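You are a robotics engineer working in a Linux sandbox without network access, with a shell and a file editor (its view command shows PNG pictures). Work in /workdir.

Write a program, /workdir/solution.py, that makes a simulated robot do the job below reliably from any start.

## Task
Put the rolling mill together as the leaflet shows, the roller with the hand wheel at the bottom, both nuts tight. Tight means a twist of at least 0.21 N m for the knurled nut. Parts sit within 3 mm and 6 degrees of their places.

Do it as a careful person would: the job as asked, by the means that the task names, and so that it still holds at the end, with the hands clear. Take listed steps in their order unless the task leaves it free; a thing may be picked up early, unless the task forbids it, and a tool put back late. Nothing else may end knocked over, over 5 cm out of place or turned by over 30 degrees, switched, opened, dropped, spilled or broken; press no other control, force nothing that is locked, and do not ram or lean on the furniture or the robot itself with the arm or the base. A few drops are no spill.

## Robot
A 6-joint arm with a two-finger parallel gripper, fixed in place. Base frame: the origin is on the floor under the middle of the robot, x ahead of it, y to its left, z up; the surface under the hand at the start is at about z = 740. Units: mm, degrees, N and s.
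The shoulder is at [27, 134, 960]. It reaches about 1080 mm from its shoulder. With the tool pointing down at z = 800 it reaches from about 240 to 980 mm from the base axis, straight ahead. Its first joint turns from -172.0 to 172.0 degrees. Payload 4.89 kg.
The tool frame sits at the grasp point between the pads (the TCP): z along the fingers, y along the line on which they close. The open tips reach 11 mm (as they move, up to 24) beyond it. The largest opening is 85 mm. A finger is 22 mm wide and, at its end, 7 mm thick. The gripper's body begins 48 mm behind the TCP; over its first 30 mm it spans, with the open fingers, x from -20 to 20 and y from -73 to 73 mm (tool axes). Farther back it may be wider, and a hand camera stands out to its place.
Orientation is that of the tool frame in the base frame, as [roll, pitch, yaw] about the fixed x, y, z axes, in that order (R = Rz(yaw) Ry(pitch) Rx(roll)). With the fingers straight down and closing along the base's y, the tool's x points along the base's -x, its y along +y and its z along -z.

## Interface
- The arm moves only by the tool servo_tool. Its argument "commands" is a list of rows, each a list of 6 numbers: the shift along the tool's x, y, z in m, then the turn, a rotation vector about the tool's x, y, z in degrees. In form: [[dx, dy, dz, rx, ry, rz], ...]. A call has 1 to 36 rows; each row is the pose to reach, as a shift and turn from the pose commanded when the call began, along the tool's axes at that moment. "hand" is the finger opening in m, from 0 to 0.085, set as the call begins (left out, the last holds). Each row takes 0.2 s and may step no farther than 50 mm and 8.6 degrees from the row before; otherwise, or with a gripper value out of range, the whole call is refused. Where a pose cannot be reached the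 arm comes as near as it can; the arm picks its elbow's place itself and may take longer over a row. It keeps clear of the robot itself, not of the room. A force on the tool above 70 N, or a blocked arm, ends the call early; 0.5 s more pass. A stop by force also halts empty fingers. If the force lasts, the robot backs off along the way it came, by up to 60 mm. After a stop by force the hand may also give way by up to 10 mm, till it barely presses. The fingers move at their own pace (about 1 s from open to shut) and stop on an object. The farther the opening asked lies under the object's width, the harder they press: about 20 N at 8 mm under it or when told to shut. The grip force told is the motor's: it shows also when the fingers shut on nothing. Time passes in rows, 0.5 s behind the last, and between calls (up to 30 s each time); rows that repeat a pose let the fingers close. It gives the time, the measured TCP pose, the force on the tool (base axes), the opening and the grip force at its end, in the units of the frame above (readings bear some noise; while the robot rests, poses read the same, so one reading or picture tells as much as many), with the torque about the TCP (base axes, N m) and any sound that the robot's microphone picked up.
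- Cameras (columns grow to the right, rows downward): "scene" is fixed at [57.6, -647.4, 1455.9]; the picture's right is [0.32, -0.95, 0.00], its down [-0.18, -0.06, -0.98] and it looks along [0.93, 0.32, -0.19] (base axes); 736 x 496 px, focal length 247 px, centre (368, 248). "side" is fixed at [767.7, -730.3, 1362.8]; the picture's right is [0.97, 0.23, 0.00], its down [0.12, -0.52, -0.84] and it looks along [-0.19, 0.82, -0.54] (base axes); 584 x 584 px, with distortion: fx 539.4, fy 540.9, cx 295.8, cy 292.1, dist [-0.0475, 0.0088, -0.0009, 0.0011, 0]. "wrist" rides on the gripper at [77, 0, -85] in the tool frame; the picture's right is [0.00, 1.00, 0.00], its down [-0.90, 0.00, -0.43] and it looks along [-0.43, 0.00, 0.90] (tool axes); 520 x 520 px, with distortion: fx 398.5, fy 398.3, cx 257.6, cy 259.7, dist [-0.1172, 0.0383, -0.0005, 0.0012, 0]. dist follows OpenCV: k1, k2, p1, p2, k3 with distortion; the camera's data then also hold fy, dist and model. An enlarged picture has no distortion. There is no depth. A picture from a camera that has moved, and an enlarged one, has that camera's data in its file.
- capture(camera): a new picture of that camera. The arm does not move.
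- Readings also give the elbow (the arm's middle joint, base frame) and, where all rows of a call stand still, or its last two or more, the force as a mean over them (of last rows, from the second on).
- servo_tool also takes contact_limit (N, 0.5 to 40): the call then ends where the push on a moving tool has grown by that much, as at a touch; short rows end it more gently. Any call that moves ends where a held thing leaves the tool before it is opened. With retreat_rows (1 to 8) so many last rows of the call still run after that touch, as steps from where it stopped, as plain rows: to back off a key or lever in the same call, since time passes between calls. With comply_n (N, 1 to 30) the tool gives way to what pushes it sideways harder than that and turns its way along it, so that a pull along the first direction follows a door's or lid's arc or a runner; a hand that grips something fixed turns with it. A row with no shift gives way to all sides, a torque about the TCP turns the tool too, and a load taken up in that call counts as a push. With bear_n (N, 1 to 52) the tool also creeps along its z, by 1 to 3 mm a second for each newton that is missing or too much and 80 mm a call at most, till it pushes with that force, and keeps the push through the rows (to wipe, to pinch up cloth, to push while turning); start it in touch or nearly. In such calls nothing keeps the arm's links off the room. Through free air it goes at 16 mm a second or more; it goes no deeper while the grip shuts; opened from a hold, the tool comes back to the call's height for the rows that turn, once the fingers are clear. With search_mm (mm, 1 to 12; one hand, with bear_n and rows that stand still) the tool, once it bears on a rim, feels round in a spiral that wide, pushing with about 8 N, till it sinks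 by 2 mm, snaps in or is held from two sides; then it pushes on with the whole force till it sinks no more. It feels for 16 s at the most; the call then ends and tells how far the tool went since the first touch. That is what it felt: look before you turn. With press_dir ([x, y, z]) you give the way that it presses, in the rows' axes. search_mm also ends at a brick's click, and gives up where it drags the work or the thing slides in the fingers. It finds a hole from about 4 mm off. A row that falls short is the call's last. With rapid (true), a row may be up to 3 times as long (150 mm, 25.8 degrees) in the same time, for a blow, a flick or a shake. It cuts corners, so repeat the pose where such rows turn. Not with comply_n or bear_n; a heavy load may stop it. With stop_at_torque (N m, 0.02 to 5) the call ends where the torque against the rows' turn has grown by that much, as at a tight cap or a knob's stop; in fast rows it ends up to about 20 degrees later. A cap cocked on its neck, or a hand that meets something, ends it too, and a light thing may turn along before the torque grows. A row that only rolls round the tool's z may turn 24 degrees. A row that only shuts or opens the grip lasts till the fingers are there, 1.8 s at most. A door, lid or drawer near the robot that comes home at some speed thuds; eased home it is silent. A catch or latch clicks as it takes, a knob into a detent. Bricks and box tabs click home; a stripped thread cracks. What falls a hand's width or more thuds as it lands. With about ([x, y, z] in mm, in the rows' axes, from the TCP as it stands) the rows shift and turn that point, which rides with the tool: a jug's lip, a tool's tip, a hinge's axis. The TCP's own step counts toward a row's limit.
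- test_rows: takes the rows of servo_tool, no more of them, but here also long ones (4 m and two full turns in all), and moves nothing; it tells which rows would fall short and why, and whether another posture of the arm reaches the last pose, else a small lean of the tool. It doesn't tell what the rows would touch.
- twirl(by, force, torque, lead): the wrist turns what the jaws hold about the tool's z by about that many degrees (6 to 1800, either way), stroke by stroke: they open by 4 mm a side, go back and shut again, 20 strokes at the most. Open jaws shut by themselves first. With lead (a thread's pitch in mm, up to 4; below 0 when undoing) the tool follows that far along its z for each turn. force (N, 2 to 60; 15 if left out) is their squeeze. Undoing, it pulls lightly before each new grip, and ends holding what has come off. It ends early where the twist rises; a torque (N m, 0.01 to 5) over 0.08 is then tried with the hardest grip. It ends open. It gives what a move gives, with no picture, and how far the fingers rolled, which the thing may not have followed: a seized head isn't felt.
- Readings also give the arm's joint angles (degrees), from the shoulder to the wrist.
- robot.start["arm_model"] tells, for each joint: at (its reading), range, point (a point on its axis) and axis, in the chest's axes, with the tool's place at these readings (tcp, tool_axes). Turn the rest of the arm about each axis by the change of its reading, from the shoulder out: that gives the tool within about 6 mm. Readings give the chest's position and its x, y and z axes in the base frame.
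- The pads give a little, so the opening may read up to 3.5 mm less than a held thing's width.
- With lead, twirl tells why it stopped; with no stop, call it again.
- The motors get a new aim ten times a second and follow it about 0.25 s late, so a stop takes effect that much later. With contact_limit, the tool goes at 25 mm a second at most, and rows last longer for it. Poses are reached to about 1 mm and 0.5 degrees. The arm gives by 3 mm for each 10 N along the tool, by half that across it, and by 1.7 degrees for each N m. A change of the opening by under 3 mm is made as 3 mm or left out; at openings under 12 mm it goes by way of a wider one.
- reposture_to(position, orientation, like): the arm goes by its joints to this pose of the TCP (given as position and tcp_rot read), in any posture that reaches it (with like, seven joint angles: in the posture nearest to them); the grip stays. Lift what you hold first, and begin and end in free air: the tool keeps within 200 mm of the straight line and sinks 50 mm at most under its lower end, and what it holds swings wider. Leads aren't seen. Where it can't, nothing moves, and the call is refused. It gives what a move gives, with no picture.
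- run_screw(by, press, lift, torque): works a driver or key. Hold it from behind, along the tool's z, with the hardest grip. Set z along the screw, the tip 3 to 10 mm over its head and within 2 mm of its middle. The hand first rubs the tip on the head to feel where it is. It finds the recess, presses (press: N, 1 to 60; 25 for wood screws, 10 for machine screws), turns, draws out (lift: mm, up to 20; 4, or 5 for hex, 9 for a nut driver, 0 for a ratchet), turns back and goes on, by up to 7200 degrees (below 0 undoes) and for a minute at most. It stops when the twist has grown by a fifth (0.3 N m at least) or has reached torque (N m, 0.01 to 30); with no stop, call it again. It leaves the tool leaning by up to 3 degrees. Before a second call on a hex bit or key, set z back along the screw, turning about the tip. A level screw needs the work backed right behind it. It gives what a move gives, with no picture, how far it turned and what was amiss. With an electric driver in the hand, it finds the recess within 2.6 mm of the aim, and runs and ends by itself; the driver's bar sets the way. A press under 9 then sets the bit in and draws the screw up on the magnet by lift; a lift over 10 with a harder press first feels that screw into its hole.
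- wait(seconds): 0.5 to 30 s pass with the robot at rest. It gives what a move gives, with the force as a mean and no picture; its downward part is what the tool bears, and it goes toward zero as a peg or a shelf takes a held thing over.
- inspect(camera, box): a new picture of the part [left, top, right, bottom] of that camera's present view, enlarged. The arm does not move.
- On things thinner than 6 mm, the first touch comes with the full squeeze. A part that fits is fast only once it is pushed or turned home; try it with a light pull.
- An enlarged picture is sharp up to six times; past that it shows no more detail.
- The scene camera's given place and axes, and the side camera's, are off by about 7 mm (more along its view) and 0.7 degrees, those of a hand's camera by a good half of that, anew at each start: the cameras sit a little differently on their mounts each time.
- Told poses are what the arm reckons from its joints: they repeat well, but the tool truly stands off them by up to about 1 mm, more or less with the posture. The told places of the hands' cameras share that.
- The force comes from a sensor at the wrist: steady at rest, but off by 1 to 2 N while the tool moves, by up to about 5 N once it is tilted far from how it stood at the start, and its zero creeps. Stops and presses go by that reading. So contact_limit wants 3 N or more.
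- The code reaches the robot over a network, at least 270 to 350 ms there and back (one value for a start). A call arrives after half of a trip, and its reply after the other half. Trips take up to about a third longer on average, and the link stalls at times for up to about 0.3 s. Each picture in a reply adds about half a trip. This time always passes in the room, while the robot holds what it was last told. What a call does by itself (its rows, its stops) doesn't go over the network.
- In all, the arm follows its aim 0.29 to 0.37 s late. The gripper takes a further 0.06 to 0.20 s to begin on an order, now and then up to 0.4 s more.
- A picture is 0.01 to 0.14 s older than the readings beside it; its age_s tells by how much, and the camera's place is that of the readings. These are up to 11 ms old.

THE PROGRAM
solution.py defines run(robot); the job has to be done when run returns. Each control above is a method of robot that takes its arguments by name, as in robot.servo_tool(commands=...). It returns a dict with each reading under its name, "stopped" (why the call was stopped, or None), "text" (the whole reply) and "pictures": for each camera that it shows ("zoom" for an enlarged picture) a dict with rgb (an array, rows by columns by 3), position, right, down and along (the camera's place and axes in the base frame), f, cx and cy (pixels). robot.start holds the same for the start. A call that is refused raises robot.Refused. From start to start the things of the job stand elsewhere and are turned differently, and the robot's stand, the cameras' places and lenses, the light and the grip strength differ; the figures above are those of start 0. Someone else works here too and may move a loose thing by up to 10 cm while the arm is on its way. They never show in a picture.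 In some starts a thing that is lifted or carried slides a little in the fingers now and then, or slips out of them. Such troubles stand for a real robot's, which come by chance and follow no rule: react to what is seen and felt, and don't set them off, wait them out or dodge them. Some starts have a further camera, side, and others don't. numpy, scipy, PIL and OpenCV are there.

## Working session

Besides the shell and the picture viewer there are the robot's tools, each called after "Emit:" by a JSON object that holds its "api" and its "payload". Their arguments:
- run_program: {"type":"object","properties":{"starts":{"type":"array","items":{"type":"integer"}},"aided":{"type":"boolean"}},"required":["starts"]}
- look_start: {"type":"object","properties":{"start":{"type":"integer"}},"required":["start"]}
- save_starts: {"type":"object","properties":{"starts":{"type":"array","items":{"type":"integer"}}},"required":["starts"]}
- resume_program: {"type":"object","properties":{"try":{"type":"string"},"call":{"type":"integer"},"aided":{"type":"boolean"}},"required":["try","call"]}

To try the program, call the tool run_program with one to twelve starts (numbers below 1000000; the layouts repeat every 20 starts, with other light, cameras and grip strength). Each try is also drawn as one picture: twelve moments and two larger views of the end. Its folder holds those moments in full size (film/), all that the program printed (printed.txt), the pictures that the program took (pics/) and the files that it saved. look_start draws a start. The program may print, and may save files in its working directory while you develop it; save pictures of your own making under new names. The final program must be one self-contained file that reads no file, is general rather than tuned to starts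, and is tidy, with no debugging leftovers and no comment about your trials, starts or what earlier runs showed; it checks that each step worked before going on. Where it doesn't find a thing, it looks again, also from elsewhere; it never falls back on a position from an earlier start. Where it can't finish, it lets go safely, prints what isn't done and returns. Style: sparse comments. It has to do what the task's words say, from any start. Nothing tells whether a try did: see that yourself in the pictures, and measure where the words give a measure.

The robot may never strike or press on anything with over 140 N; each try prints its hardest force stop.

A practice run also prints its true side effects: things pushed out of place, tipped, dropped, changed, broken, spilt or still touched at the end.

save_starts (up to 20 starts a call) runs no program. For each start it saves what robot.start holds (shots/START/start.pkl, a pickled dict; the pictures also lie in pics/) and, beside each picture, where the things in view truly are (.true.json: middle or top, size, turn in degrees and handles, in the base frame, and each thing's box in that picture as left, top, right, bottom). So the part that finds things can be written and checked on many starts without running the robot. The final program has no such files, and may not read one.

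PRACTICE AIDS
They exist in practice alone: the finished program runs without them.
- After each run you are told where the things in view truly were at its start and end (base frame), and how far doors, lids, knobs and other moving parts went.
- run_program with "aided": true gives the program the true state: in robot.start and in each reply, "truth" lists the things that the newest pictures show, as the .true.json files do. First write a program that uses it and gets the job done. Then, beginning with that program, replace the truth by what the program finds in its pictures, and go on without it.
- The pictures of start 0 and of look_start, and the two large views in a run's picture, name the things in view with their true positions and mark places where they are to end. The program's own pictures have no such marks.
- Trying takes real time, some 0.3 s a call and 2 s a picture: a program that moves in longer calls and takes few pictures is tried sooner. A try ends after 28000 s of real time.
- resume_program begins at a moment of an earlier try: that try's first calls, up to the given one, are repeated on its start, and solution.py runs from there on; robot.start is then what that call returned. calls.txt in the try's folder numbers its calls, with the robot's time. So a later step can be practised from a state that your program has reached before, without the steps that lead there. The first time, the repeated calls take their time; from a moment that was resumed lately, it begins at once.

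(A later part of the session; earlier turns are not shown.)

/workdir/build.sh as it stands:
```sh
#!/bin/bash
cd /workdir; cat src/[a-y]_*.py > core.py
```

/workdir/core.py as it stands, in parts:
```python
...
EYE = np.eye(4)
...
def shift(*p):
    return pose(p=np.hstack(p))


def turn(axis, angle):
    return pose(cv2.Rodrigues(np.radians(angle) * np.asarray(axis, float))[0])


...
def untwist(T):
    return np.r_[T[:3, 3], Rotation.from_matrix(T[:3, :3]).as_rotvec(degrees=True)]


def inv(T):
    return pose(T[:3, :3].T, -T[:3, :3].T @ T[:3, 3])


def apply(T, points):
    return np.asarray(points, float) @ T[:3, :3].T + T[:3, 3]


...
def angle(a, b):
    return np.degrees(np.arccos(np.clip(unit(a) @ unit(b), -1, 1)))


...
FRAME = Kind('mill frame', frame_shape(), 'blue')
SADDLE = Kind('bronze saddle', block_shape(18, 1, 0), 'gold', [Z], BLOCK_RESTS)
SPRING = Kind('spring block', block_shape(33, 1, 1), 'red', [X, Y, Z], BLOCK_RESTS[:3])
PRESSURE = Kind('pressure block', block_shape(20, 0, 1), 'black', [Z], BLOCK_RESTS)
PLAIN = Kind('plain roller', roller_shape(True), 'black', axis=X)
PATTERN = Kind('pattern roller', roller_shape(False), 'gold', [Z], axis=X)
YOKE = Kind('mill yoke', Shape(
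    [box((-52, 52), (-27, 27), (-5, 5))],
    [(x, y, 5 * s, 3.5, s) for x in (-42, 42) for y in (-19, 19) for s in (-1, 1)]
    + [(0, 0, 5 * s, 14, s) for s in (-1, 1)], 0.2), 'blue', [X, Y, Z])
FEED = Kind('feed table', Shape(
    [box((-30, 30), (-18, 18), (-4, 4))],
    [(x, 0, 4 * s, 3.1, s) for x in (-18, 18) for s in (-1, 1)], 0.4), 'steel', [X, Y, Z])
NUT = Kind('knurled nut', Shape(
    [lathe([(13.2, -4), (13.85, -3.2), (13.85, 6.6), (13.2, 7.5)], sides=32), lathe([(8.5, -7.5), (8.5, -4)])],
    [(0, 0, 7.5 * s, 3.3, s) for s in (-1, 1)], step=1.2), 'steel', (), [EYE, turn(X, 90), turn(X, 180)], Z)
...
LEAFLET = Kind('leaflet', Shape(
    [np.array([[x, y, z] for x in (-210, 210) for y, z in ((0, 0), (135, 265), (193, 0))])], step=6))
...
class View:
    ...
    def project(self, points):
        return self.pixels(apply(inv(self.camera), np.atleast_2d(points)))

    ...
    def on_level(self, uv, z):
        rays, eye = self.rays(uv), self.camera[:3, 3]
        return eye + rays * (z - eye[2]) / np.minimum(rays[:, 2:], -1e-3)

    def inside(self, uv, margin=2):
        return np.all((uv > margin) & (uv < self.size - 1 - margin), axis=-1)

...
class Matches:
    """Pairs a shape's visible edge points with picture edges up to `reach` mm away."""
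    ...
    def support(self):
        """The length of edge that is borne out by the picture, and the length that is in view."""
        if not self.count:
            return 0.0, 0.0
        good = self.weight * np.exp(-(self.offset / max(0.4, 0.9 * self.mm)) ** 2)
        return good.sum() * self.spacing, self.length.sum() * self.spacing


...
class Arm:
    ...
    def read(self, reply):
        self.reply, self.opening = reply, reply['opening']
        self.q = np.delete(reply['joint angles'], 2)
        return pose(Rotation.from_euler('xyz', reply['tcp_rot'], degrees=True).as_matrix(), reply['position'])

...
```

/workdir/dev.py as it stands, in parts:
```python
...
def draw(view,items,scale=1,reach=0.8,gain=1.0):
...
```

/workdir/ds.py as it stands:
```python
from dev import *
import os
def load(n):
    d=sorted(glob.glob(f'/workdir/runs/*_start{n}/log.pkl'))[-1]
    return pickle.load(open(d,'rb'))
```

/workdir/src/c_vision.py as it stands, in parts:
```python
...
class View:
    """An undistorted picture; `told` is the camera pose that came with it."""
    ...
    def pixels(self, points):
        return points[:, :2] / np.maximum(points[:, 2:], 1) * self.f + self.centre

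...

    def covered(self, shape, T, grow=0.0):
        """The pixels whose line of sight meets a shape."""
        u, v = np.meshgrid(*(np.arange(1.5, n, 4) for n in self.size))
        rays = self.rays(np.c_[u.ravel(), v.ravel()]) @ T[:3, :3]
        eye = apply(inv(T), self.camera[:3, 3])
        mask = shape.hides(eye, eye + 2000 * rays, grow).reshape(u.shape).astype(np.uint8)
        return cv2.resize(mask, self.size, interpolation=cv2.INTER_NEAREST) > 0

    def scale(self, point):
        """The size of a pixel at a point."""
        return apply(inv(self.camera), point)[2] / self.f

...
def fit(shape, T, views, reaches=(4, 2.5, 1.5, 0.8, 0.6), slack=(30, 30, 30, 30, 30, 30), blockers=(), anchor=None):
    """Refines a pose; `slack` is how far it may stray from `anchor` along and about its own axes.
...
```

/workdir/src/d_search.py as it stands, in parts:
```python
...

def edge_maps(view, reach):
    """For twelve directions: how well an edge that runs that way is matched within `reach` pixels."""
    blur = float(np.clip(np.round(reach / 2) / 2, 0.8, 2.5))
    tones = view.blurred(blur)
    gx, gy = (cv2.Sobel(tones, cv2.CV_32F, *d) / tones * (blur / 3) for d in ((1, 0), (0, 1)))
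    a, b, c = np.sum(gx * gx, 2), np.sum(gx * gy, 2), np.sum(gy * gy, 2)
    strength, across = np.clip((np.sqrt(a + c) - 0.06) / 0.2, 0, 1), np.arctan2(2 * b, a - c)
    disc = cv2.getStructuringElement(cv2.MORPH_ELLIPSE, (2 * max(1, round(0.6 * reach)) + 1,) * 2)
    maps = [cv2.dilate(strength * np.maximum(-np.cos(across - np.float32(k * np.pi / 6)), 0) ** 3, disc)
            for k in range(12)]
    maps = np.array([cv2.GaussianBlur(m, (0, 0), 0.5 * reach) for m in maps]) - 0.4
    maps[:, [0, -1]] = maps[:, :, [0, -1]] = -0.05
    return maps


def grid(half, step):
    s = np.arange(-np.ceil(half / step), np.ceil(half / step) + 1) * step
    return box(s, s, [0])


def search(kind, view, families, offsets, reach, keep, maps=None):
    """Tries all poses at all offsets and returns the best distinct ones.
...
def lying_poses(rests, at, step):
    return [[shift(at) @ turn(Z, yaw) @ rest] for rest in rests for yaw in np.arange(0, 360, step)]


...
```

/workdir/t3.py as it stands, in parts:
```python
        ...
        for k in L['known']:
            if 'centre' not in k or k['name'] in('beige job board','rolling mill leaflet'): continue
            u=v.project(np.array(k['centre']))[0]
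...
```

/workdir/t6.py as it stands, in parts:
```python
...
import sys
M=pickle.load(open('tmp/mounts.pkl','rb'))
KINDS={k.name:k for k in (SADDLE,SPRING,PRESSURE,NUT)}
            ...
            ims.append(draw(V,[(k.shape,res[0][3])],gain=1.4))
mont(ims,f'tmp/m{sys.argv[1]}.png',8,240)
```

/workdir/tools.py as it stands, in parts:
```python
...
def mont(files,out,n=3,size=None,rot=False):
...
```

View /workdir/tmp/m.png

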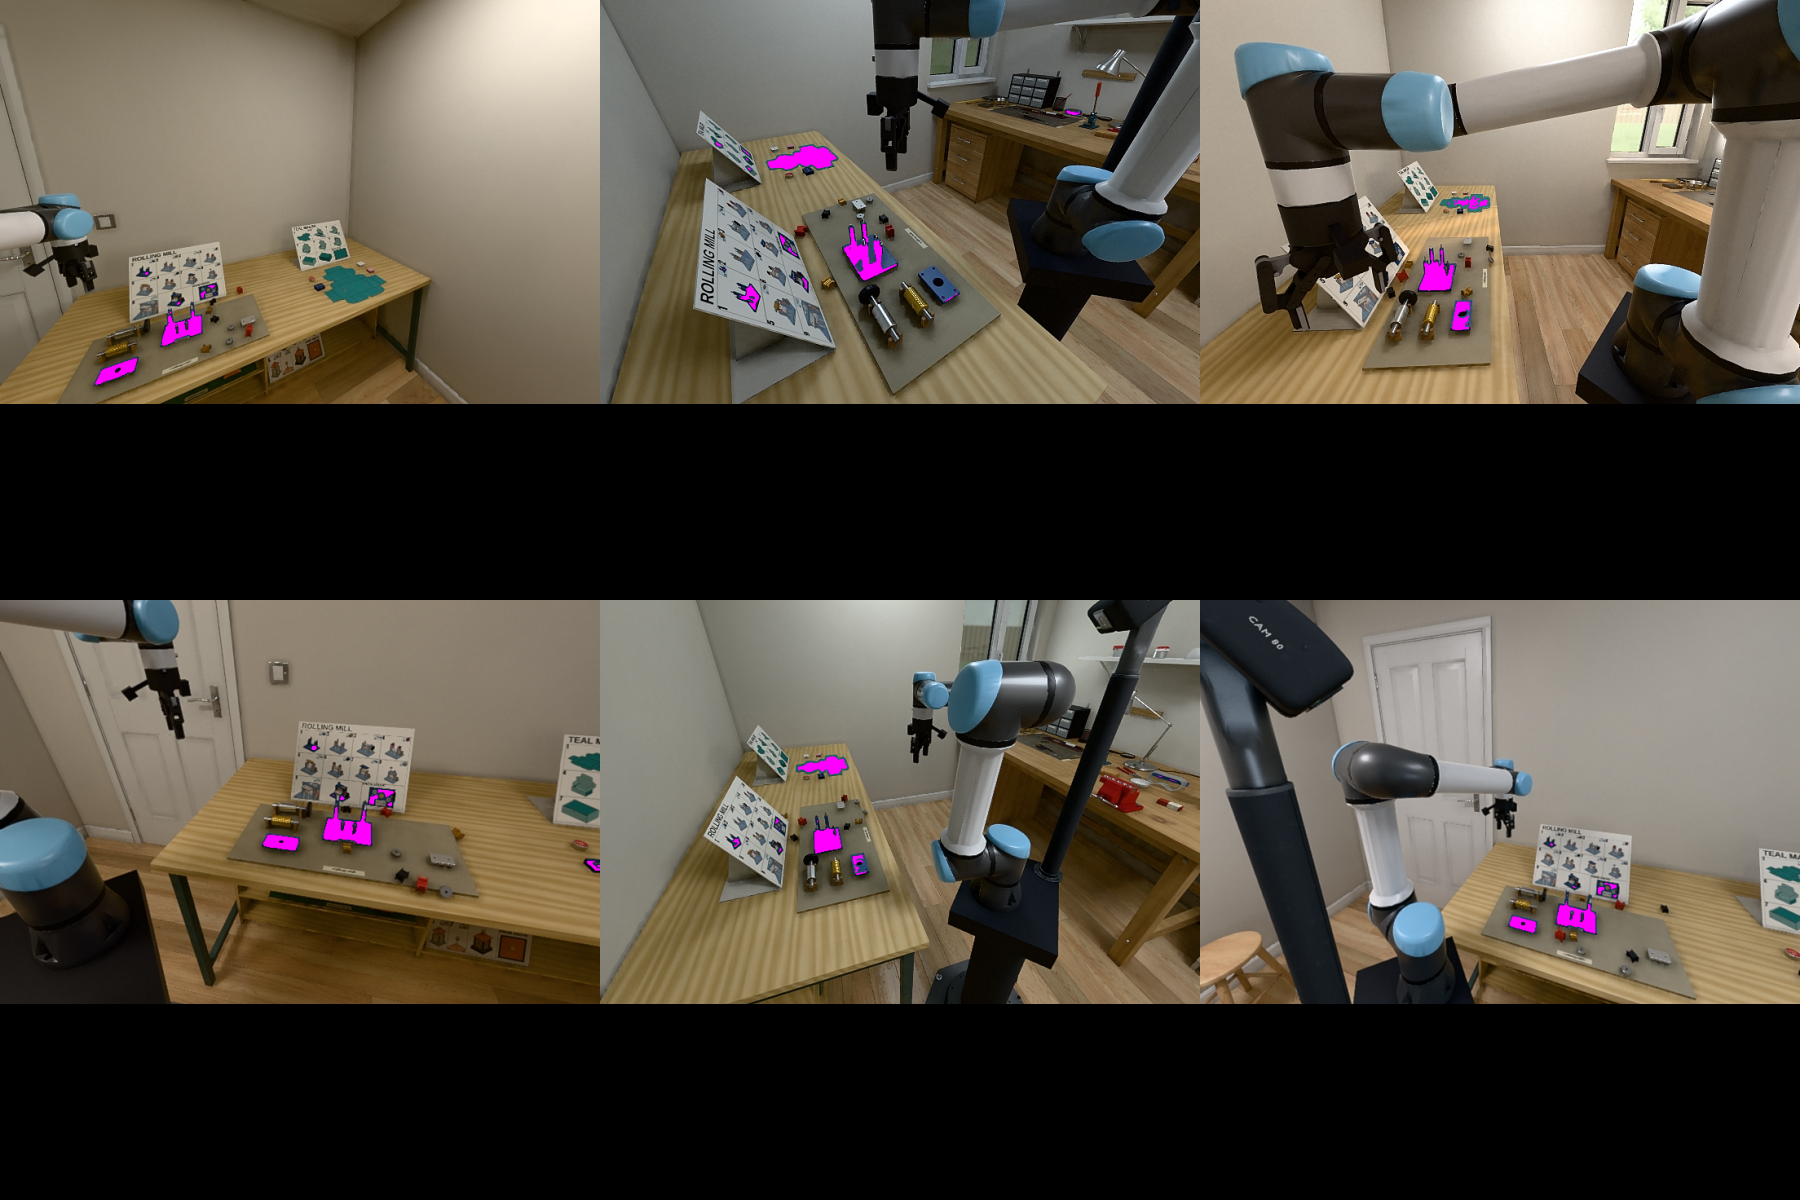

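```bash
cd /workdir; export OMP_NUM_THREADS=1 OPENBLAS_NUM_THREADS=1; python3 - <<'E'
s=open('src/d_search.py').read()
s=s.replace('''def edge_maps(view, reach):
    """For twelve directions: how well an edge that runs that way is matched within `reach` pixels."""''','''def edge_maps(view, reach, known=()):
    """For twelve directions: how well an edge that runs that way is matched within `reach` pixels.

    The hand and the known shapes count neither for nor against a match.
    """''')
s=s.replace('''    maps[:, [0, -1]] = maps[:, :, [0, -1]] = -0.05
''','''    maps[:, [0, -1]] = maps[:, :, [0, -1]] = maps[:, view.covered([view.hand, *known], 1.5)] = -0.05
''')
open('src/d_search.py','w').write(s)
s=open('src/c_vision.py').read()
old=s[s.index('    def covered('):s.index('    def scale(')]
new='''    def covered(self, shapes, grow=0.0):
        """The pixels that show any of the (shape, pose) pairs, grown by so many mm."""
        mask = np.zeros(self.rgb.shape[:2], np.uint8)
        for shape, T in shapes:
            for piece in shape.pieces:
                q = apply(inv(self.camera) @ T, piece)
                if q[:, 2].max() > 20:
                    q[:, 2] = np.maximum(q[:, 2], 20)
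                    corners = cv2.convexHull(self.pixels(q).round().astype(np.int32))
                    cv2.fillConvexPoly(mask, corners, 1)
                    cv2.polylines(mask, [corners], True, 1, 1 + int(2 * grow * self.f / q[:, 2].mean()))
        return mask > 0

'''
s=s.replace(old,new)
open('src/c_vision.py','w').write(s)
E
./build.sh; cat > t8.py <<'E'
from ds import *
import sys
M=pickle.load(open('tmp/mounts.pkl','rb'))
ims=[]
for n in map(int,sys.argv[1:]):
    L=load(n); K={k['name']:k for k in L['known']}
    vs=[View(v['pic'],M[n],v['opening']) for v in L['views'] if v['tag'] in('find','survey')]
    V=vs[0]
    r=[fit(FRAME.shape,T,[V],(8,5,3,2),(30,30,6,1,1,30)) for T in search(FRAME,V,lying_poses([EYE],L['F'][:3,3],5),grid(45,4),6,4)]
    F,s=max(r,key=lambda r:r[1]); known=[(FRAME.shape,F)]
    k=K['rolling mill leaflet']; Lt=shift(*k['centre'][:2],740)@turn(Z,k['yaw'])@shift(0,-96.5,0)
    print(n,'frame',round(s,2),'leaflet true',untwist(inv(F)@Lt))
    for V in vs:
        t0=time.time()
        hy=search(LEAFLET,V,[[F@shift(-40,160,-9)@turn(Z,a)] for a in np.arange(-12,12.1,1)],grid(120,3)@F[:3,:3].T,3,5,edge_maps(V,3,known))
        r=[fit(LEAFLET.shape,T,[V],(4,3,2),(30,30,.5,.2,.2,30),known) for T in hy]
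        print('   ',' | '.join(f'{s:.2f} {untwist(inv(Lt)@T)[[0,1,5]]}' for T,s in r[:3]),round(time.time()-t0,1))
        ims.append(draw(V,[(LEAFLET.shape,r[0][0])],gain=1.3))
mont(ims[:16],f'tmp/m{sys.argv[1]}.png',4,480)
E
python3 t8.py 100 101 102 103 104 105 106 > tmp/o1.txt & python3 t8.py 107 108 109 110 111 112 > tmp/o2.txt; wait; cat tmp/o1.txt tmp/o2.txt
```

```text
100 frame 0.77 leaflet true [-11.41 159.9   -9.17   0.    -0.25   1.03]
    0.82 [-1.96  1.54  0.16] | 0.83 [-2.82  1.53  0.16] | 0.83 [-2.8   1.53  0.16] 0.3
    0.89 [-0.82  0.57  0.13] | 0.89 [-0.82  0.58  0.13] | 0.89 [-0.77  0.57  0.13] 0.3
    0.84 [-1.01  1.44  0.17] | 0.84 [-0.82  1.45  0.17] | 0.84 [-1.33  1.44  0.17] 0.3
    0.28 [ 4.25 -7.97  3.76] | 0.34 [  4.09 -11.51   5.13] | 0.85 [-0.87  2.57  0.19] 0.3
101 frame 0.78 leaflet true [ 15.71 163.65  -8.77   0.08   0.06  -1.1 ]
    0.83 [-1.01  0.83  0.35] | 0.46 [-3.65  3.35 -1.03] | 0.83 [-0.99  0.83  0.35] 0.3
    0.92 [0.51 1.31 0.38] | 0.92 [0.51 1.3  0.39] | 0.92 [0.51 1.3  0.39] 0.3
    0.89 [0.91 0.79 0.36] | 0.89 [1.13 0.79 0.36] | 0.52 [6.98 3.12 2.37] 0.4
    0.45 [  4.89 -56.12   3.  ] | 0.70 [  1.24 -49.15   0.79] | 0.45 [  4.93 -56.1    3.01] 0.4
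102 frame 0.78 leaflet true [-25.84 150.91  -8.81   0.05  -0.03  -3.14]
    0.96 [-2.71  1.64  0.24] | 0.96 [-2.71  1.64  0.24] | 0.93 [1.73 1.66 0.24] 0.3
    0.89 [-0.14  2.24  0.2 ] | 0.90 [0.03 2.24 0.2 ] | 0.89 [-0.12  2.24  0.2 ] 0.3
    0.92 [0.27 1.86 0.19] | 0.92 [0.32 1.86 0.19] | 0.92 [0.26 1.86 0.19] 0.4
    0.84 [-0.75  2.17  0.26] | 0.84 [-0.75  2.17  0.27] | 0.84 [-0.75  2.18  0.26] 0.4
103 frame 0.78 leaflet true [ 63.43 152.95  -8.63   0.11   0.09   0.8 ]
    0.88 [-0.39  0.29  0.05] | 0.53 [-2.96  2.28 -1.53] | 0.48 [-3.34  1.19 -1.96] 0.4
    0.39 [-1.19 -2.86 -1.59] | 0.78 [0.8  2.06 0.11] | 0.78 [0.8  2.06 0.11] 0.3
    0.88 [-1.23  0.4   0.03] | 0.88 [-1.24  0.4   0.03] | 0.42 [-2.5  -1.62 -1.04] 0.6
    1.00 [-0.34  0.15  0.01] | 1.00 [-0.35  0.14  0.01] | 0.66 [-40.57   0.15   0.  ] 0.3
104 frame 0.78 leaflet true [  7.6  150.65  -9.28  -0.11  -0.04  -1.09]
    0.81 [-0.97  3.07 -0.01] | 0.82 [-2.65  3.04 -0.02] | 0.82 [-2.59  3.04 -0.02] 0.4
    0.94 [-1.23  2.91  0.02] | 0.94 [-1.23  2.91  0.02] | 0.94 [-1.23  2.91  0.02] 0.4
    0.93 [-0.02  3.64 -0.03] | 0.93 [ 0.01  3.64 -0.03] | 0.42 [-3.45  4.92 -1.97] 0.4
    0.44 [  3.83 -39.99   3.13] | 0.80 [-1.06  3.5   0.08] | 0.63 [-0.45 -2.23  2.05] 0.5
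105 frame 0.78 leaflet true [-10.54 156.42  -9.64  -0.06   0.11   0.88]
    0.85 [-0.2   3.29  0.15] | 0.85 [-0.21  3.29  0.15] | 0.85 [-0.16  3.29  0.15] 0.4
    0.95 [1.5  4.41 0.13] | 0.95 [1.51 4.41 0.13] | 0.37 [ 2.4   5.55 -1.82] 0.3
    0.90 [1.85 4.   0.15] | 0.90 [1.96 4.   0.15] | 0.90 [2.02 4.   0.15] 0.3
    0.98 [1.71 3.72 0.29] | 0.98 [1.71 3.69 0.3 ] | 0.98 [1.71 3.69 0.3 ] 0.3
106 frame 0.78 leaflet true [-66.4  156.52  -8.94   0.02  -0.12   5.07]
    0.84 [-0.41  2.17  0.18] | 0.84 [-0.77  2.17  0.18] | 0.84 [-0.62  2.17  0.18] 0.3
    0.77 [-0.77  1.85  0.19] | 0.43 [-0.79  0.85 -1.39] | 0.77 [-0.77  1.85  0.19] 0.4
    0.85 [-0.17  2.17  0.19] | 0.85 [-0.23  2.16  0.19] | 0.85 [-0.01  2.17  0.19] 0.5
    0.99 [-0.18  3.87  0.21] | 0.99 [-0.18  3.9   0.2 ] | 0.99 [-0.16  3.76  0.25] 0.3
107 frame 0.74 leaflet true [  0.48 160.12  -7.71   0.25  -0.06  -0.02]
    0.77 [-122.15  -52.37    0.04] | 0.55 [-121.12  -46.8    -1.21] | 0.45 [-123.72  -47.54   -1.44] 0.4
    0.81 [-1.28  1.84 -0.13] | 0.81 [-1.28  1.83 -0.13] | 0.81 [-1.29  1.83 -0.13] 0.3
    0.86 [-0.73  2.18 -0.1 ] | 0.86 [-0.63  2.18 -0.1 ] | 0.34 [-3.77  4.62 -1.98] 0.3
    0.27 [-1.79 32.62 -7.9 ] | 0.30 [-1.65 29.43 -7.14] | 0.31 [-1.58 30.28 -7.42] 0.3
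108 frame 0.77 leaflet true [-12.37 157.    -8.45   0.     0.14  -0.14]
    0.84 [-1.88  1.78 -0.23] | 0.83 [-1.89  1.78 -0.23] | 0.40 [-5.29  3.81 -1.82] 0.3
    0.82 [ 4.59  2.99 -0.23] | 0.90 [ 0.21  3.03 -0.22] | 0.80 [ 1.95  3.01 -0.23] 0.3
    0.87 [ 0.12  2.01 -0.24] | 0.87 [ 0.03  2.01 -0.24] | 0.87 [-0.03  2.01 -0.24] 0.3
    0.94 [-0.65  0.6  -0.22] | 0.43 [-2.72  2.52 -2.42] | 0.94 [-0.66  0.61 -0.23] 0.3
109 frame 0.79 leaflet true [-94.31 141.1   -9.12  -0.02  -0.02  -1.1 ]
    0.85 [0.21 1.54 0.41] | 0.85 [-0.02  1.54  0.41] | 0.47 [-1.66  5.08 -0.85] 0.4
    0.91 [0.35 2.11 0.38] | 0.91 [0.35 2.11 0.38] | 0.53 [1.41 0.22 1.2 ] 0.3
    0.87 [0.21 1.54 0.43] | 0.87 [0.23 1.53 0.43] | 0.66 [ 1.76 -1.36  1.67] 0.3
    0.96 [-0.01  2.2   0.36] | 0.96 [-0.01  2.19  0.36] | 0.96 [-0.03  2.24  0.35] 0.3
110 frame 0.83 leaflet true [  0.77 159.53  -8.94   0.05   0.02  -0.12]
    0.84 [-2.22  1.33  0.05] | 0.44 [-2.29  4.46 -1.18] | 0.84 [-2.19  1.33  0.05] 0.3
    0.92 [-0.12  1.97  0.05] | 0.92 [-0.11  1.97  0.06] | 0.92 [-0.11  1.97  0.06] 0.3
    0.86 [-0.5   1.7   0.05] | 0.86 [-0.33  1.71  0.05] | 0.86 [-0.45  1.7   0.06] 0.3
    0.99 [-0.52  1.98  0.1 ] | 0.99 [-0.53  1.98  0.1 ] | 0.99 [-0.53  2.01  0.09] 0.3
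111 frame 0.79 leaflet true [-18.71 161.1   -9.01   0.07  -0.12  -0.97]
    0.77 [0.41 1.44 0.18] | 0.77 [0.2  1.43 0.18] | 0.77 [0.14 1.43 0.18] 0.3
    0.82 [0.9  1.13 0.13] | 0.82 [0.9  1.13 0.13] | 0.82 [0.9  1.13 0.13] 0.3
    0.80 [0.93 1.37 0.18] | 0.79 [1.56 1.37 0.17] | 0.79 [1.43 1.37 0.18] 0.3
    0.85 [ 1.62 15.93  0.33] | 0.85 [ 1.61 15.92  0.34] | 0.45 [6.28 2.63 0.25] 0.4
112 frame 0.76 leaflet true [  0.2  159.03  -6.28   0.08  -0.14   0.04]
    0.82 [-1.53  1.67 -0.11] | 0.82 [ 0.36  1.73 -0.1 ] | 0.81 [-0.02  1.72 -0.1 ] 0.5
    0.80 [ 2.44  1.2  -0.11] | 0.28 [ 0.62  2.09 -2.33] | 0.87 [-0.55  1.22 -0.09] 0.8
    0.91 [ 0.38  1.61 -0.11] | 0.91 [ 0.37  1.61 -0.11] | 0.91 [ 0.29  1.61 -0.11] 0.4
    0.98 [0.67 3.67 0.09] | 0.98 [0.67 3.67 0.1 ] | 0.29 [-0.46 19.31 -5.  ] 0.7
```

```bash
cd /workdir; export OMP_NUM_THREADS=1 OPENBLAS_NUM_THREADS=1; cat > t9.py <<'E'
from ds import *
import sys
M=pickle.load(open('tmp/mounts.pkl','rb'))
KINDS={k.name:k for k in (SADDLE,SPRING,PRESSURE,PLAIN,PATTERN,YOKE,FEED,NUT)}
ims=[]; out={}
for n in map(int,sys.argv[1:]):
    L=load(n); K={k['name']:k for k in L['known']}
    vs=[View(v['pic'],M[n],v['opening']) for v in L['views'] if v['tag'] in('find','survey')]
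    V=vs[0]
    r=[fit(FRAME.shape,T,[V],(8,5,3,2),(30,30,6,1,1,30)) for T in search(FRAME,V,lying_poses([EYE],L['F'][:3,3],5),grid(45,4),6,4)]
    F,s=max(r,key=lambda r:r[1]); known=[(FRAME.shape,F)]
    V=vs[2]
    hy=search(LEAFLET,V,[[F@shift(-40,160,-9)@turn(Z,a)] for a in np.arange(-12,12.1,1)],grid(120,3)@F[:3,:3].T,3,5,edge_maps(V,3,known))
    Lf,s=max([fit(LEAFLET.shape,T,[V],(4,3,2),(30,30,.5,.2,.2,30),known) for T in hy],key=lambda r:r[1])
    known.append((LEAFLET.shape,Lf)); out[n]=(F,Lf)
    for V in vs[1:]:
        maps=edge_maps(V,5,known); mid=V.on_level(V.size/2,F[2,3]+20)[0]; txt=''
        for k in (PLAIN,PATTERN,YOKE,FEED):
            t0=time.time()
            hy=search(k,V,lying_poses([EYE],mid,6)[:60 if k is PLAIN else 30],grid(270,6),5,3,maps)
            r=[fit(k.shape,T,[V],(6,4,2.5,1.5),(30,30,15,5,8,30),known) for T in hy]
            T,s=max(r,key=lambda r:r[1]); c=np.array(K[k.name]['centre']); 
            e=np.linalg.norm(apply(T,[11.5*(k is PLAIN),0,0])-c)
            txt+=f' | {k.name[:5]} in={int(V.inside(V.project(c),30)[0])} {s:.2f} e={e:.0f} {time.time()-t0:.1f}s'
        print(n,txt)
pickle.dump(out,open(f'tmp/fl{sys.argv[1]}.pkl','wb'))
E
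python3 t9.py 100 101 102 103 104 105 106 > tmp/o1.txt & python3 t9.py 107 108 109 110 111 112 > tmp/o2.txt; wait; cat tmp/o1.txt tmp/o2.txt
```

```text
100  | plain in=1 0.61 e=6 0.8s | patte in=1 0.55 e=5 0.4s | mill  in=1 0.85 e=2 0.5s | feed  in=0 0.58 e=475 0.6s
100  | plain in=0 0.61 e=5 1.4s | patte in=0 0.55 e=89 0.4s | mill  in=0 0.36 e=185 0.4s | feed  in=1 0.77 e=9 0.4s
100  | plain in=0 0.31 e=283 1.1s | patte in=0 0.24 e=472 0.5s | mill  in=0 0.37 e=452 0.4s | feed  in=1 0.91 e=4 0.3s
101  | plain in=1 0.70 e=4 0.7s | patte in=1 0.71 e=87 0.4s | mill  in=1 0.92 e=1 0.4s | feed  in=0 0.55 e=471 0.3s
101  | plain in=1 0.76 e=3 0.8s | patte in=0 0.68 e=86 0.5s | mill  in=0 0.43 e=183 0.5s | feed  in=1 0.95 e=2 0.4s
101  | plain in=0 0.28 e=426 1.2s | patte in=0 0.36 e=476 0.5s | mill  in=0 0.45 e=517 0.6s | feed  in=1 0.95 e=2 0.4s
102  | plain in=1 0.67 e=4 1.1s | patte in=1 0.43 e=13 0.5s | mill  in=1 0.94 e=1 0.5s | feed  in=0 0.41 e=469 0.6s
102  | plain in=0 0.34 e=15 1.0s | patte in=0 0.38 e=30 0.5s | mill  in=0 0.42 e=184 0.5s | feed  in=1 0.95 e=2 0.5s
102  | plain in=0 0.35 e=494 0.9s | patte in=0 0.32 e=510 0.4s | mill  in=0 0.40 e=502 0.4s | feed  in=1 0.96 e=1 0.4s
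103  | plain in=1 0.67 e=5 0.8s | patte in=1 0.66 e=88 0.4s | mill  in=1 0.85 e=2 0.3s | feed  in=0 0.68 e=472 0.4s
103  | plain in=1 0.59 e=12 0.7s | patte in=0 0.39 e=91 0.4s | mill  in=0 0.42 e=183 0.3s | feed  in=1 0.83 e=2 0.3s
103  | plain in=0 0.32 e=295 0.9s | patte in=0 0.27 e=344 0.9s | mill  in=0 0.35 e=467 0.9s | feed  in=1 0.92 e=2 0.4s
104  | plain in=1 0.69 e=5 0.9s | patte in=1 0.67 e=5 0.3s | mill  in=1 0.90 e=3 0.4s | feed  in=0 0.58 e=476 0.4s
104  | plain in=1 0.67 e=3 0.9s | patte in=0 0.39 e=97 0.7s | mill  in=0 0.34 e=188 0.6s | feed  in=1 0.91 e=2 0.6s
104  | plain in=0 0.21 e=395 1.0s | patte in=0 0.35 e=474 0.4s | mill  in=0 0.60 e=452 0.3s | feed  in=1 0.94 e=2 0.6s
105  | plain in=1 0.65 e=4 0.7s | patte in=1 0.44 e=6 0.4s | mill  in=1 0.92 e=2 0.4s | feed  in=0 0.62 e=473 0.5s
105  | plain in=1 0.65 e=17 0.8s | patte in=0 0.61 e=93 0.5s | mill  in=0 0.41 e=187 0.4s | feed  in=1 0.95 e=2 0.4s
105  | plain in=0 0.34 e=284 0.7s | patte in=0 0.34 e=332 0.3s | mill  in=0 0.45 e=355 0.4s | feed  in=1 0.88 e=4 0.3s
106  | plain in=1 0.59 e=4 0.8s | patte in=1 0.61 e=6 0.4s | mill  in=1 0.86 e=2 0.4s | feed  in=0 0.59 e=478 0.3s
106  | plain in=0 0.62 e=4 0.8s | patte in=0 0.62 e=13 0.4s | mill  in=0 0.29 e=186 0.4s | feed  in=1 0.78 e=5 0.4s
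106  | plain in=0 0.39 e=889 0.9s | patte in=0 0.43 e=880 0.3s | mill  in=0 0.43 e=853 0.3s | feed  in=1 0.87 e=1 0.3s
107  | plain in=1 0.65 e=3 1.1s | patte in=1 0.40 e=11 0.5s | mill  in=1 0.92 e=1 0.5s | feed  in=0 0.58 e=475 0.5s
107  | plain in=0 0.25 e=314 1.3s | patte in=0 0.36 e=358 0.5s | mill  in=0 0.47 e=407 0.6s | feed  in=1 0.84 e=2 0.5s
107  | plain in=0 0.36 e=291 1.4s | patte in=0 0.29 e=370 0.7s | mill  in=0 0.51 e=410 0.5s | feed  in=1 0.85 e=1 0.6s
108  | plain in=1 0.63 e=5 1.0s | patte in=1 0.50 e=7 0.6s | mill  in=1 0.91 e=2 0.6s | feed  in=0 0.64 e=467 0.3s
108  | plain in=1 0.68 e=2 0.7s | patte in=0 0.71 e=13 0.4s | mill  in=0 0.39 e=184 0.3s | feed  in=1 0.75 e=4 0.3s
108  | plain in=0 0.34 e=301 0.9s | patte in=0 0.39 e=351 0.4s | mill  in=0 0.49 e=395 0.5s | feed  in=1 0.95 e=2 0.6s
109  | plain in=1 0.65 e=3 0.7s | patte in=1 0.69 e=5 0.3s | mill  in=1 0.93 e=1 0.5s | feed  in=0 0.44 e=472 0.4s
109  | plain in=0 0.65 e=6 0.9s | patte in=0 0.36 e=91 0.8s | mill  in=0 0.31 e=183 0.5s | feed  in=1 0.95 e=1 0.4s
109  | plain in=0 0.24 e=328 1.0s | patte in=0 0.35 e=312 0.5s | mill  in=0 0.36 e=354 0.5s | feed  in=1 0.90 e=6 0.5s
110  | plain in=1 0.70 e=3 1.0s | patte in=1 0.71 e=4 0.4s | mill  in=1 0.95 e=2 0.6s | feed  in=0 0.61 e=473 0.4s
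110  | plain in=0 0.68 e=17 1.1s | patte in=0 0.32 e=296 0.5s | mill  in=0 0.44 e=185 0.6s | feed  in=1 0.96 e=4 0.5s
110  | plain in=0 0.44 e=251 1.1s | patte in=0 0.26 e=373 0.5s | mill  in=0 0.52 e=402 0.6s | feed  in=1 0.93 e=7 0.5s
111  | plain in=1 0.67 e=4 0.8s | patte in=1 0.41 e=16 0.3s | mill  in=1 0.89 e=2 0.4s | feed  in=0 0.37 e=472 0.4s
111  | plain in=0 0.62 e=3 0.9s | patte in=0 0.46 e=91 0.4s | mill  in=0 0.30 e=178 0.4s | feed  in=1 0.78 e=4 0.3s
111  | plain in=0 0.27 e=293 0.7s | patte in=0 0.29 e=321 0.3s | mill  in=0 0.54 e=369 0.5s | feed  in=1 0.87 e=2 0.3s
112  | plain in=1 0.50 e=6 0.7s | patte in=1 0.55 e=10 0.3s | mill  in=1 0.86 e=1 0.4s | feed  in=0 0.55 e=473 0.4s
112  | plain in=1 0.61 e=4 0.8s | patte in=0 0.62 e=12 0.3s | mill  in=0 0.42 e=171 0.6s | feed  in=1 0.78 e=3 0.8s
112  | plain in=0 0.28 e=314 1.4s | patte in=0 0.33 e=354 0.4s | mill  in=0 0.43 e=380 0.4s | feed  in=1 0.85 e=2 0.3s
```

```bash
cd /workdir; export OMP_NUM_THREADS=1 OPENBLAS_NUM_THREADS=1; cat > t10.py <<'E'
from ds import *
import sys
M=pickle.load(open('tmp/mounts.pkl','rb'))
KINDS={k.name:k for k in (PLAIN,PATTERN)}
rng=np.random.default_rng(0)
ims=[]
for n in range(100,113):
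    L=load(n)
    for v in L['views']:
        if v['tag'] in('zoom',) and v['thing']['name'] in KINDS:
            k=KINDS[v['thing']['name']]; c=np.array(v['thing']['centre']); V=View(v['pic'],M[n],v['opening'])
            c=c-(k is PLAIN)*11.5*L['F'][:3,0]
            at=c+rng.uniform(-8,8,3); t0=time.time()
            h1=search(k,V,lying_poses(k.rests,at,3),grid(16,2),2.5,4); t1=time.time()
            res=[]
            for j,T in enumerate(h1):
                T,s=fit(k.shape,T,[V],(3,2,1.5,1,1,.6),(15,15,15,30,30,30))
                g,se=Matches(V,k.shape,T,.8).support()
                res.append((g-0.3*se,s,j,T))
            res.sort(key=lambda r:-r[0]); t3=time.time()
            tilt=lambda T:90-angle(T[:3,0],Z)
            print(n,k.name[:8],' | '.join(f'{r[0]:.0f} {r[1]:.2f} #{r[2]} t{tilt(r[3]):.0f}' for r in res[:4]),res[0][3][:3,3]-c,f'{t1-t0:.1f} {t3-t1:.1f}')
            if n in(102,107,111): ims.append(draw(V,[(k.shape,res[0][3])],1.5,gain=1.4))
mont(ims,f'tmp/m.png',3,640)
E
python3 t10.py
```

```text
100 plain ro 138 0.59 #2 t0 | 137 0.59 #0 t0 | 45 0.40 #1 t-1 | -4 0.29 #3 t-0 [-2.08  0.28 -0.8 ] 0.2 0.1
100 pattern  183 0.84 #0 t0 | 21 0.36 #2 t-4 | 17 0.35 #1 t1 | -17 0.25 #3 t2 [-1.46  0.36 -0.12] 0.2 0.2
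101 plain ro 192 0.71 #0 t0 | 191 0.70 #2 t0 | 41 0.39 #1 t-0 | 3 0.31 #3 t1 [-1.61 -1.3  -0.8 ] 0.2 0.1
101 pattern  200 0.89 #0 t0 | 35 0.40 #1 t3 | 24 0.37 #2 t-0 | -1 0.30 #3 t-1 [-0.84 -1.44 -0.39] 0.3 0.3
102 plain ro 199 0.72 #2 t-0 | 198 0.72 #0 t-0 | 86 0.48 #1 t0 | -5 0.29 #3 t-0 [-0.73  0.5  -0.56] 0.3 0.1
102 pattern  202 0.91 #0 t0 | 41 0.42 #1 t-4 | 23 0.37 #2 t-0 | 9 0.33 #3 t-4 [-0.78  0.87 -0.39] 0.2 0.1
103 plain ro 152 0.62 #2 t0 | 152 0.62 #0 t0 | 151 0.62 #1 t0 | -17 0.26 #3 t-0 [-0.37 -0.65 -1.15] 0.2 0.2
103 pattern  185 0.85 #0 t0 | 23 0.37 #1 t-5 | 18 0.35 #2 t-0 | -15 0.26 #3 t2 [-0.66 -0.94 -0.19] 0.2 0.1
104 plain ro 178 0.68 #2 t-0 | 178 0.68 #0 t0 | 17 0.34 #1 t1 | 6 0.31 #3 t1 [-1.19  0.82  0.05] 0.2 0.1
104 pattern  198 0.88 #0 t0 | 50 0.45 #1 t-4 | 34 0.40 #2 t-0 | 1 0.30 #3 t-2 [-0.41  0.73  0.16] 0.2 0.1
105 plain ro 200 0.72 #2 t-0 | 196 0.71 #0 t-0 | 114 0.54 #1 t-0 | -7 0.28 #3 t0 [0.77 0.   0.37] 0.2 0.2
105 pattern  205 0.91 #0 t0 | 42 0.42 #2 t0 | 32 0.40 #1 t-5 | 5 0.31 #3 t-2 [ 1.77 -0.07  0.27] 0.3 0.1
106 plain ro 152 0.62 #0 t-0 | 151 0.62 #2 t-0 | 149 0.62 #1 t-0 | -18 0.26 #3 t-1 [-0.04  0.04 -0.77] 0.2 0.1
106 pattern  189 0.86 #0 t0 | 33 0.40 #1 t-4 | 17 0.35 #2 t0 | -10 0.27 #3 t-0 [-0.54 -0.03 -0.  ] 0.2 0.1
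107 plain ro 151 0.62 #1 t0 | 149 0.62 #2 t0 | 146 0.61 #0 t0 | -18 0.26 #3 t-1 [-0.16  1.36 -1.29] 0.2 0.1
107 pattern  168 0.80 #0 t-0 | 23 0.37 #1 t3 | 11 0.33 #2 t-0 | -15 0.26 #3 t-0 [-0.32  0.93 -0.63] 0.2 0.1
108 plain ro 178 0.67 #0 t0 | 177 0.67 #2 t0 | 177 0.67 #1 t0 | -11 0.28 #3 t-0 [ 0.58 -0.75 -0.83] 0.2 0.2
108 pattern  198 0.88 #0 t0 | 35 0.40 #1 t-5 | 15 0.34 #2 t-0 | -0 0.30 #3 t-4 [ 0.43 -0.81 -0.63] 0.2 0.1
109 plain ro 202 0.73 #0 t-0 | 199 0.73 #2 t-0 | 27 0.36 #1 t-0 | 10 0.32 #3 t0 [-0.59  0.01 -0.28] 0.2 0.1
109 pattern  205 0.90 #0 t0 | 44 0.43 #1 t-4 | 37 0.41 #2 t-1 | 12 0.33 #3 t-1 [-0.8  -0.1   0.01] 0.2 0.1
110 plain ro 209 0.74 #0 t-0 | 207 0.74 #2 t-0 | 107 0.53 #1 t1 | 13 0.33 #3 t1 [-1.42 -0.44 -0.57] 0.2 0.1
110 pattern  200 0.89 #0 t0 | 45 0.43 #1 t5 | 22 0.37 #2 t0 | 3 0.31 #3 t-2 [-0.54 -0.52 -0.52] 0.2 0.1
111 plain ro 175 0.67 #0 t-0 | 174 0.67 #2 t-0 | 174 0.67 #1 t-0 | -12 0.27 #3 t-0 [-0.43 -0.72 -0.44] 0.2 0.1
111 pattern  189 0.86 #0 t0 | 24 0.37 #1 t4 | 1 0.30 #2 t3 | -22 0.23 #3 t2 [-1.03 -0.69  0.38] 0.2 0.1
112 plain ro 147 0.61 #0 t-0 | 6 0.31 #1 t-0 | 4 0.31 #2 t-1 | -5 0.29 #3 t-1 [-0.39  0.04 -3.07] 0.2 0.2
112 pattern  161 0.77 #0 t0 | 25 0.37 #1 t1 | 6 0.32 #2 t-3 | -11 0.27 #3 t-3 [-0.66  0.09 -2.25] 0.2 0.1
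```

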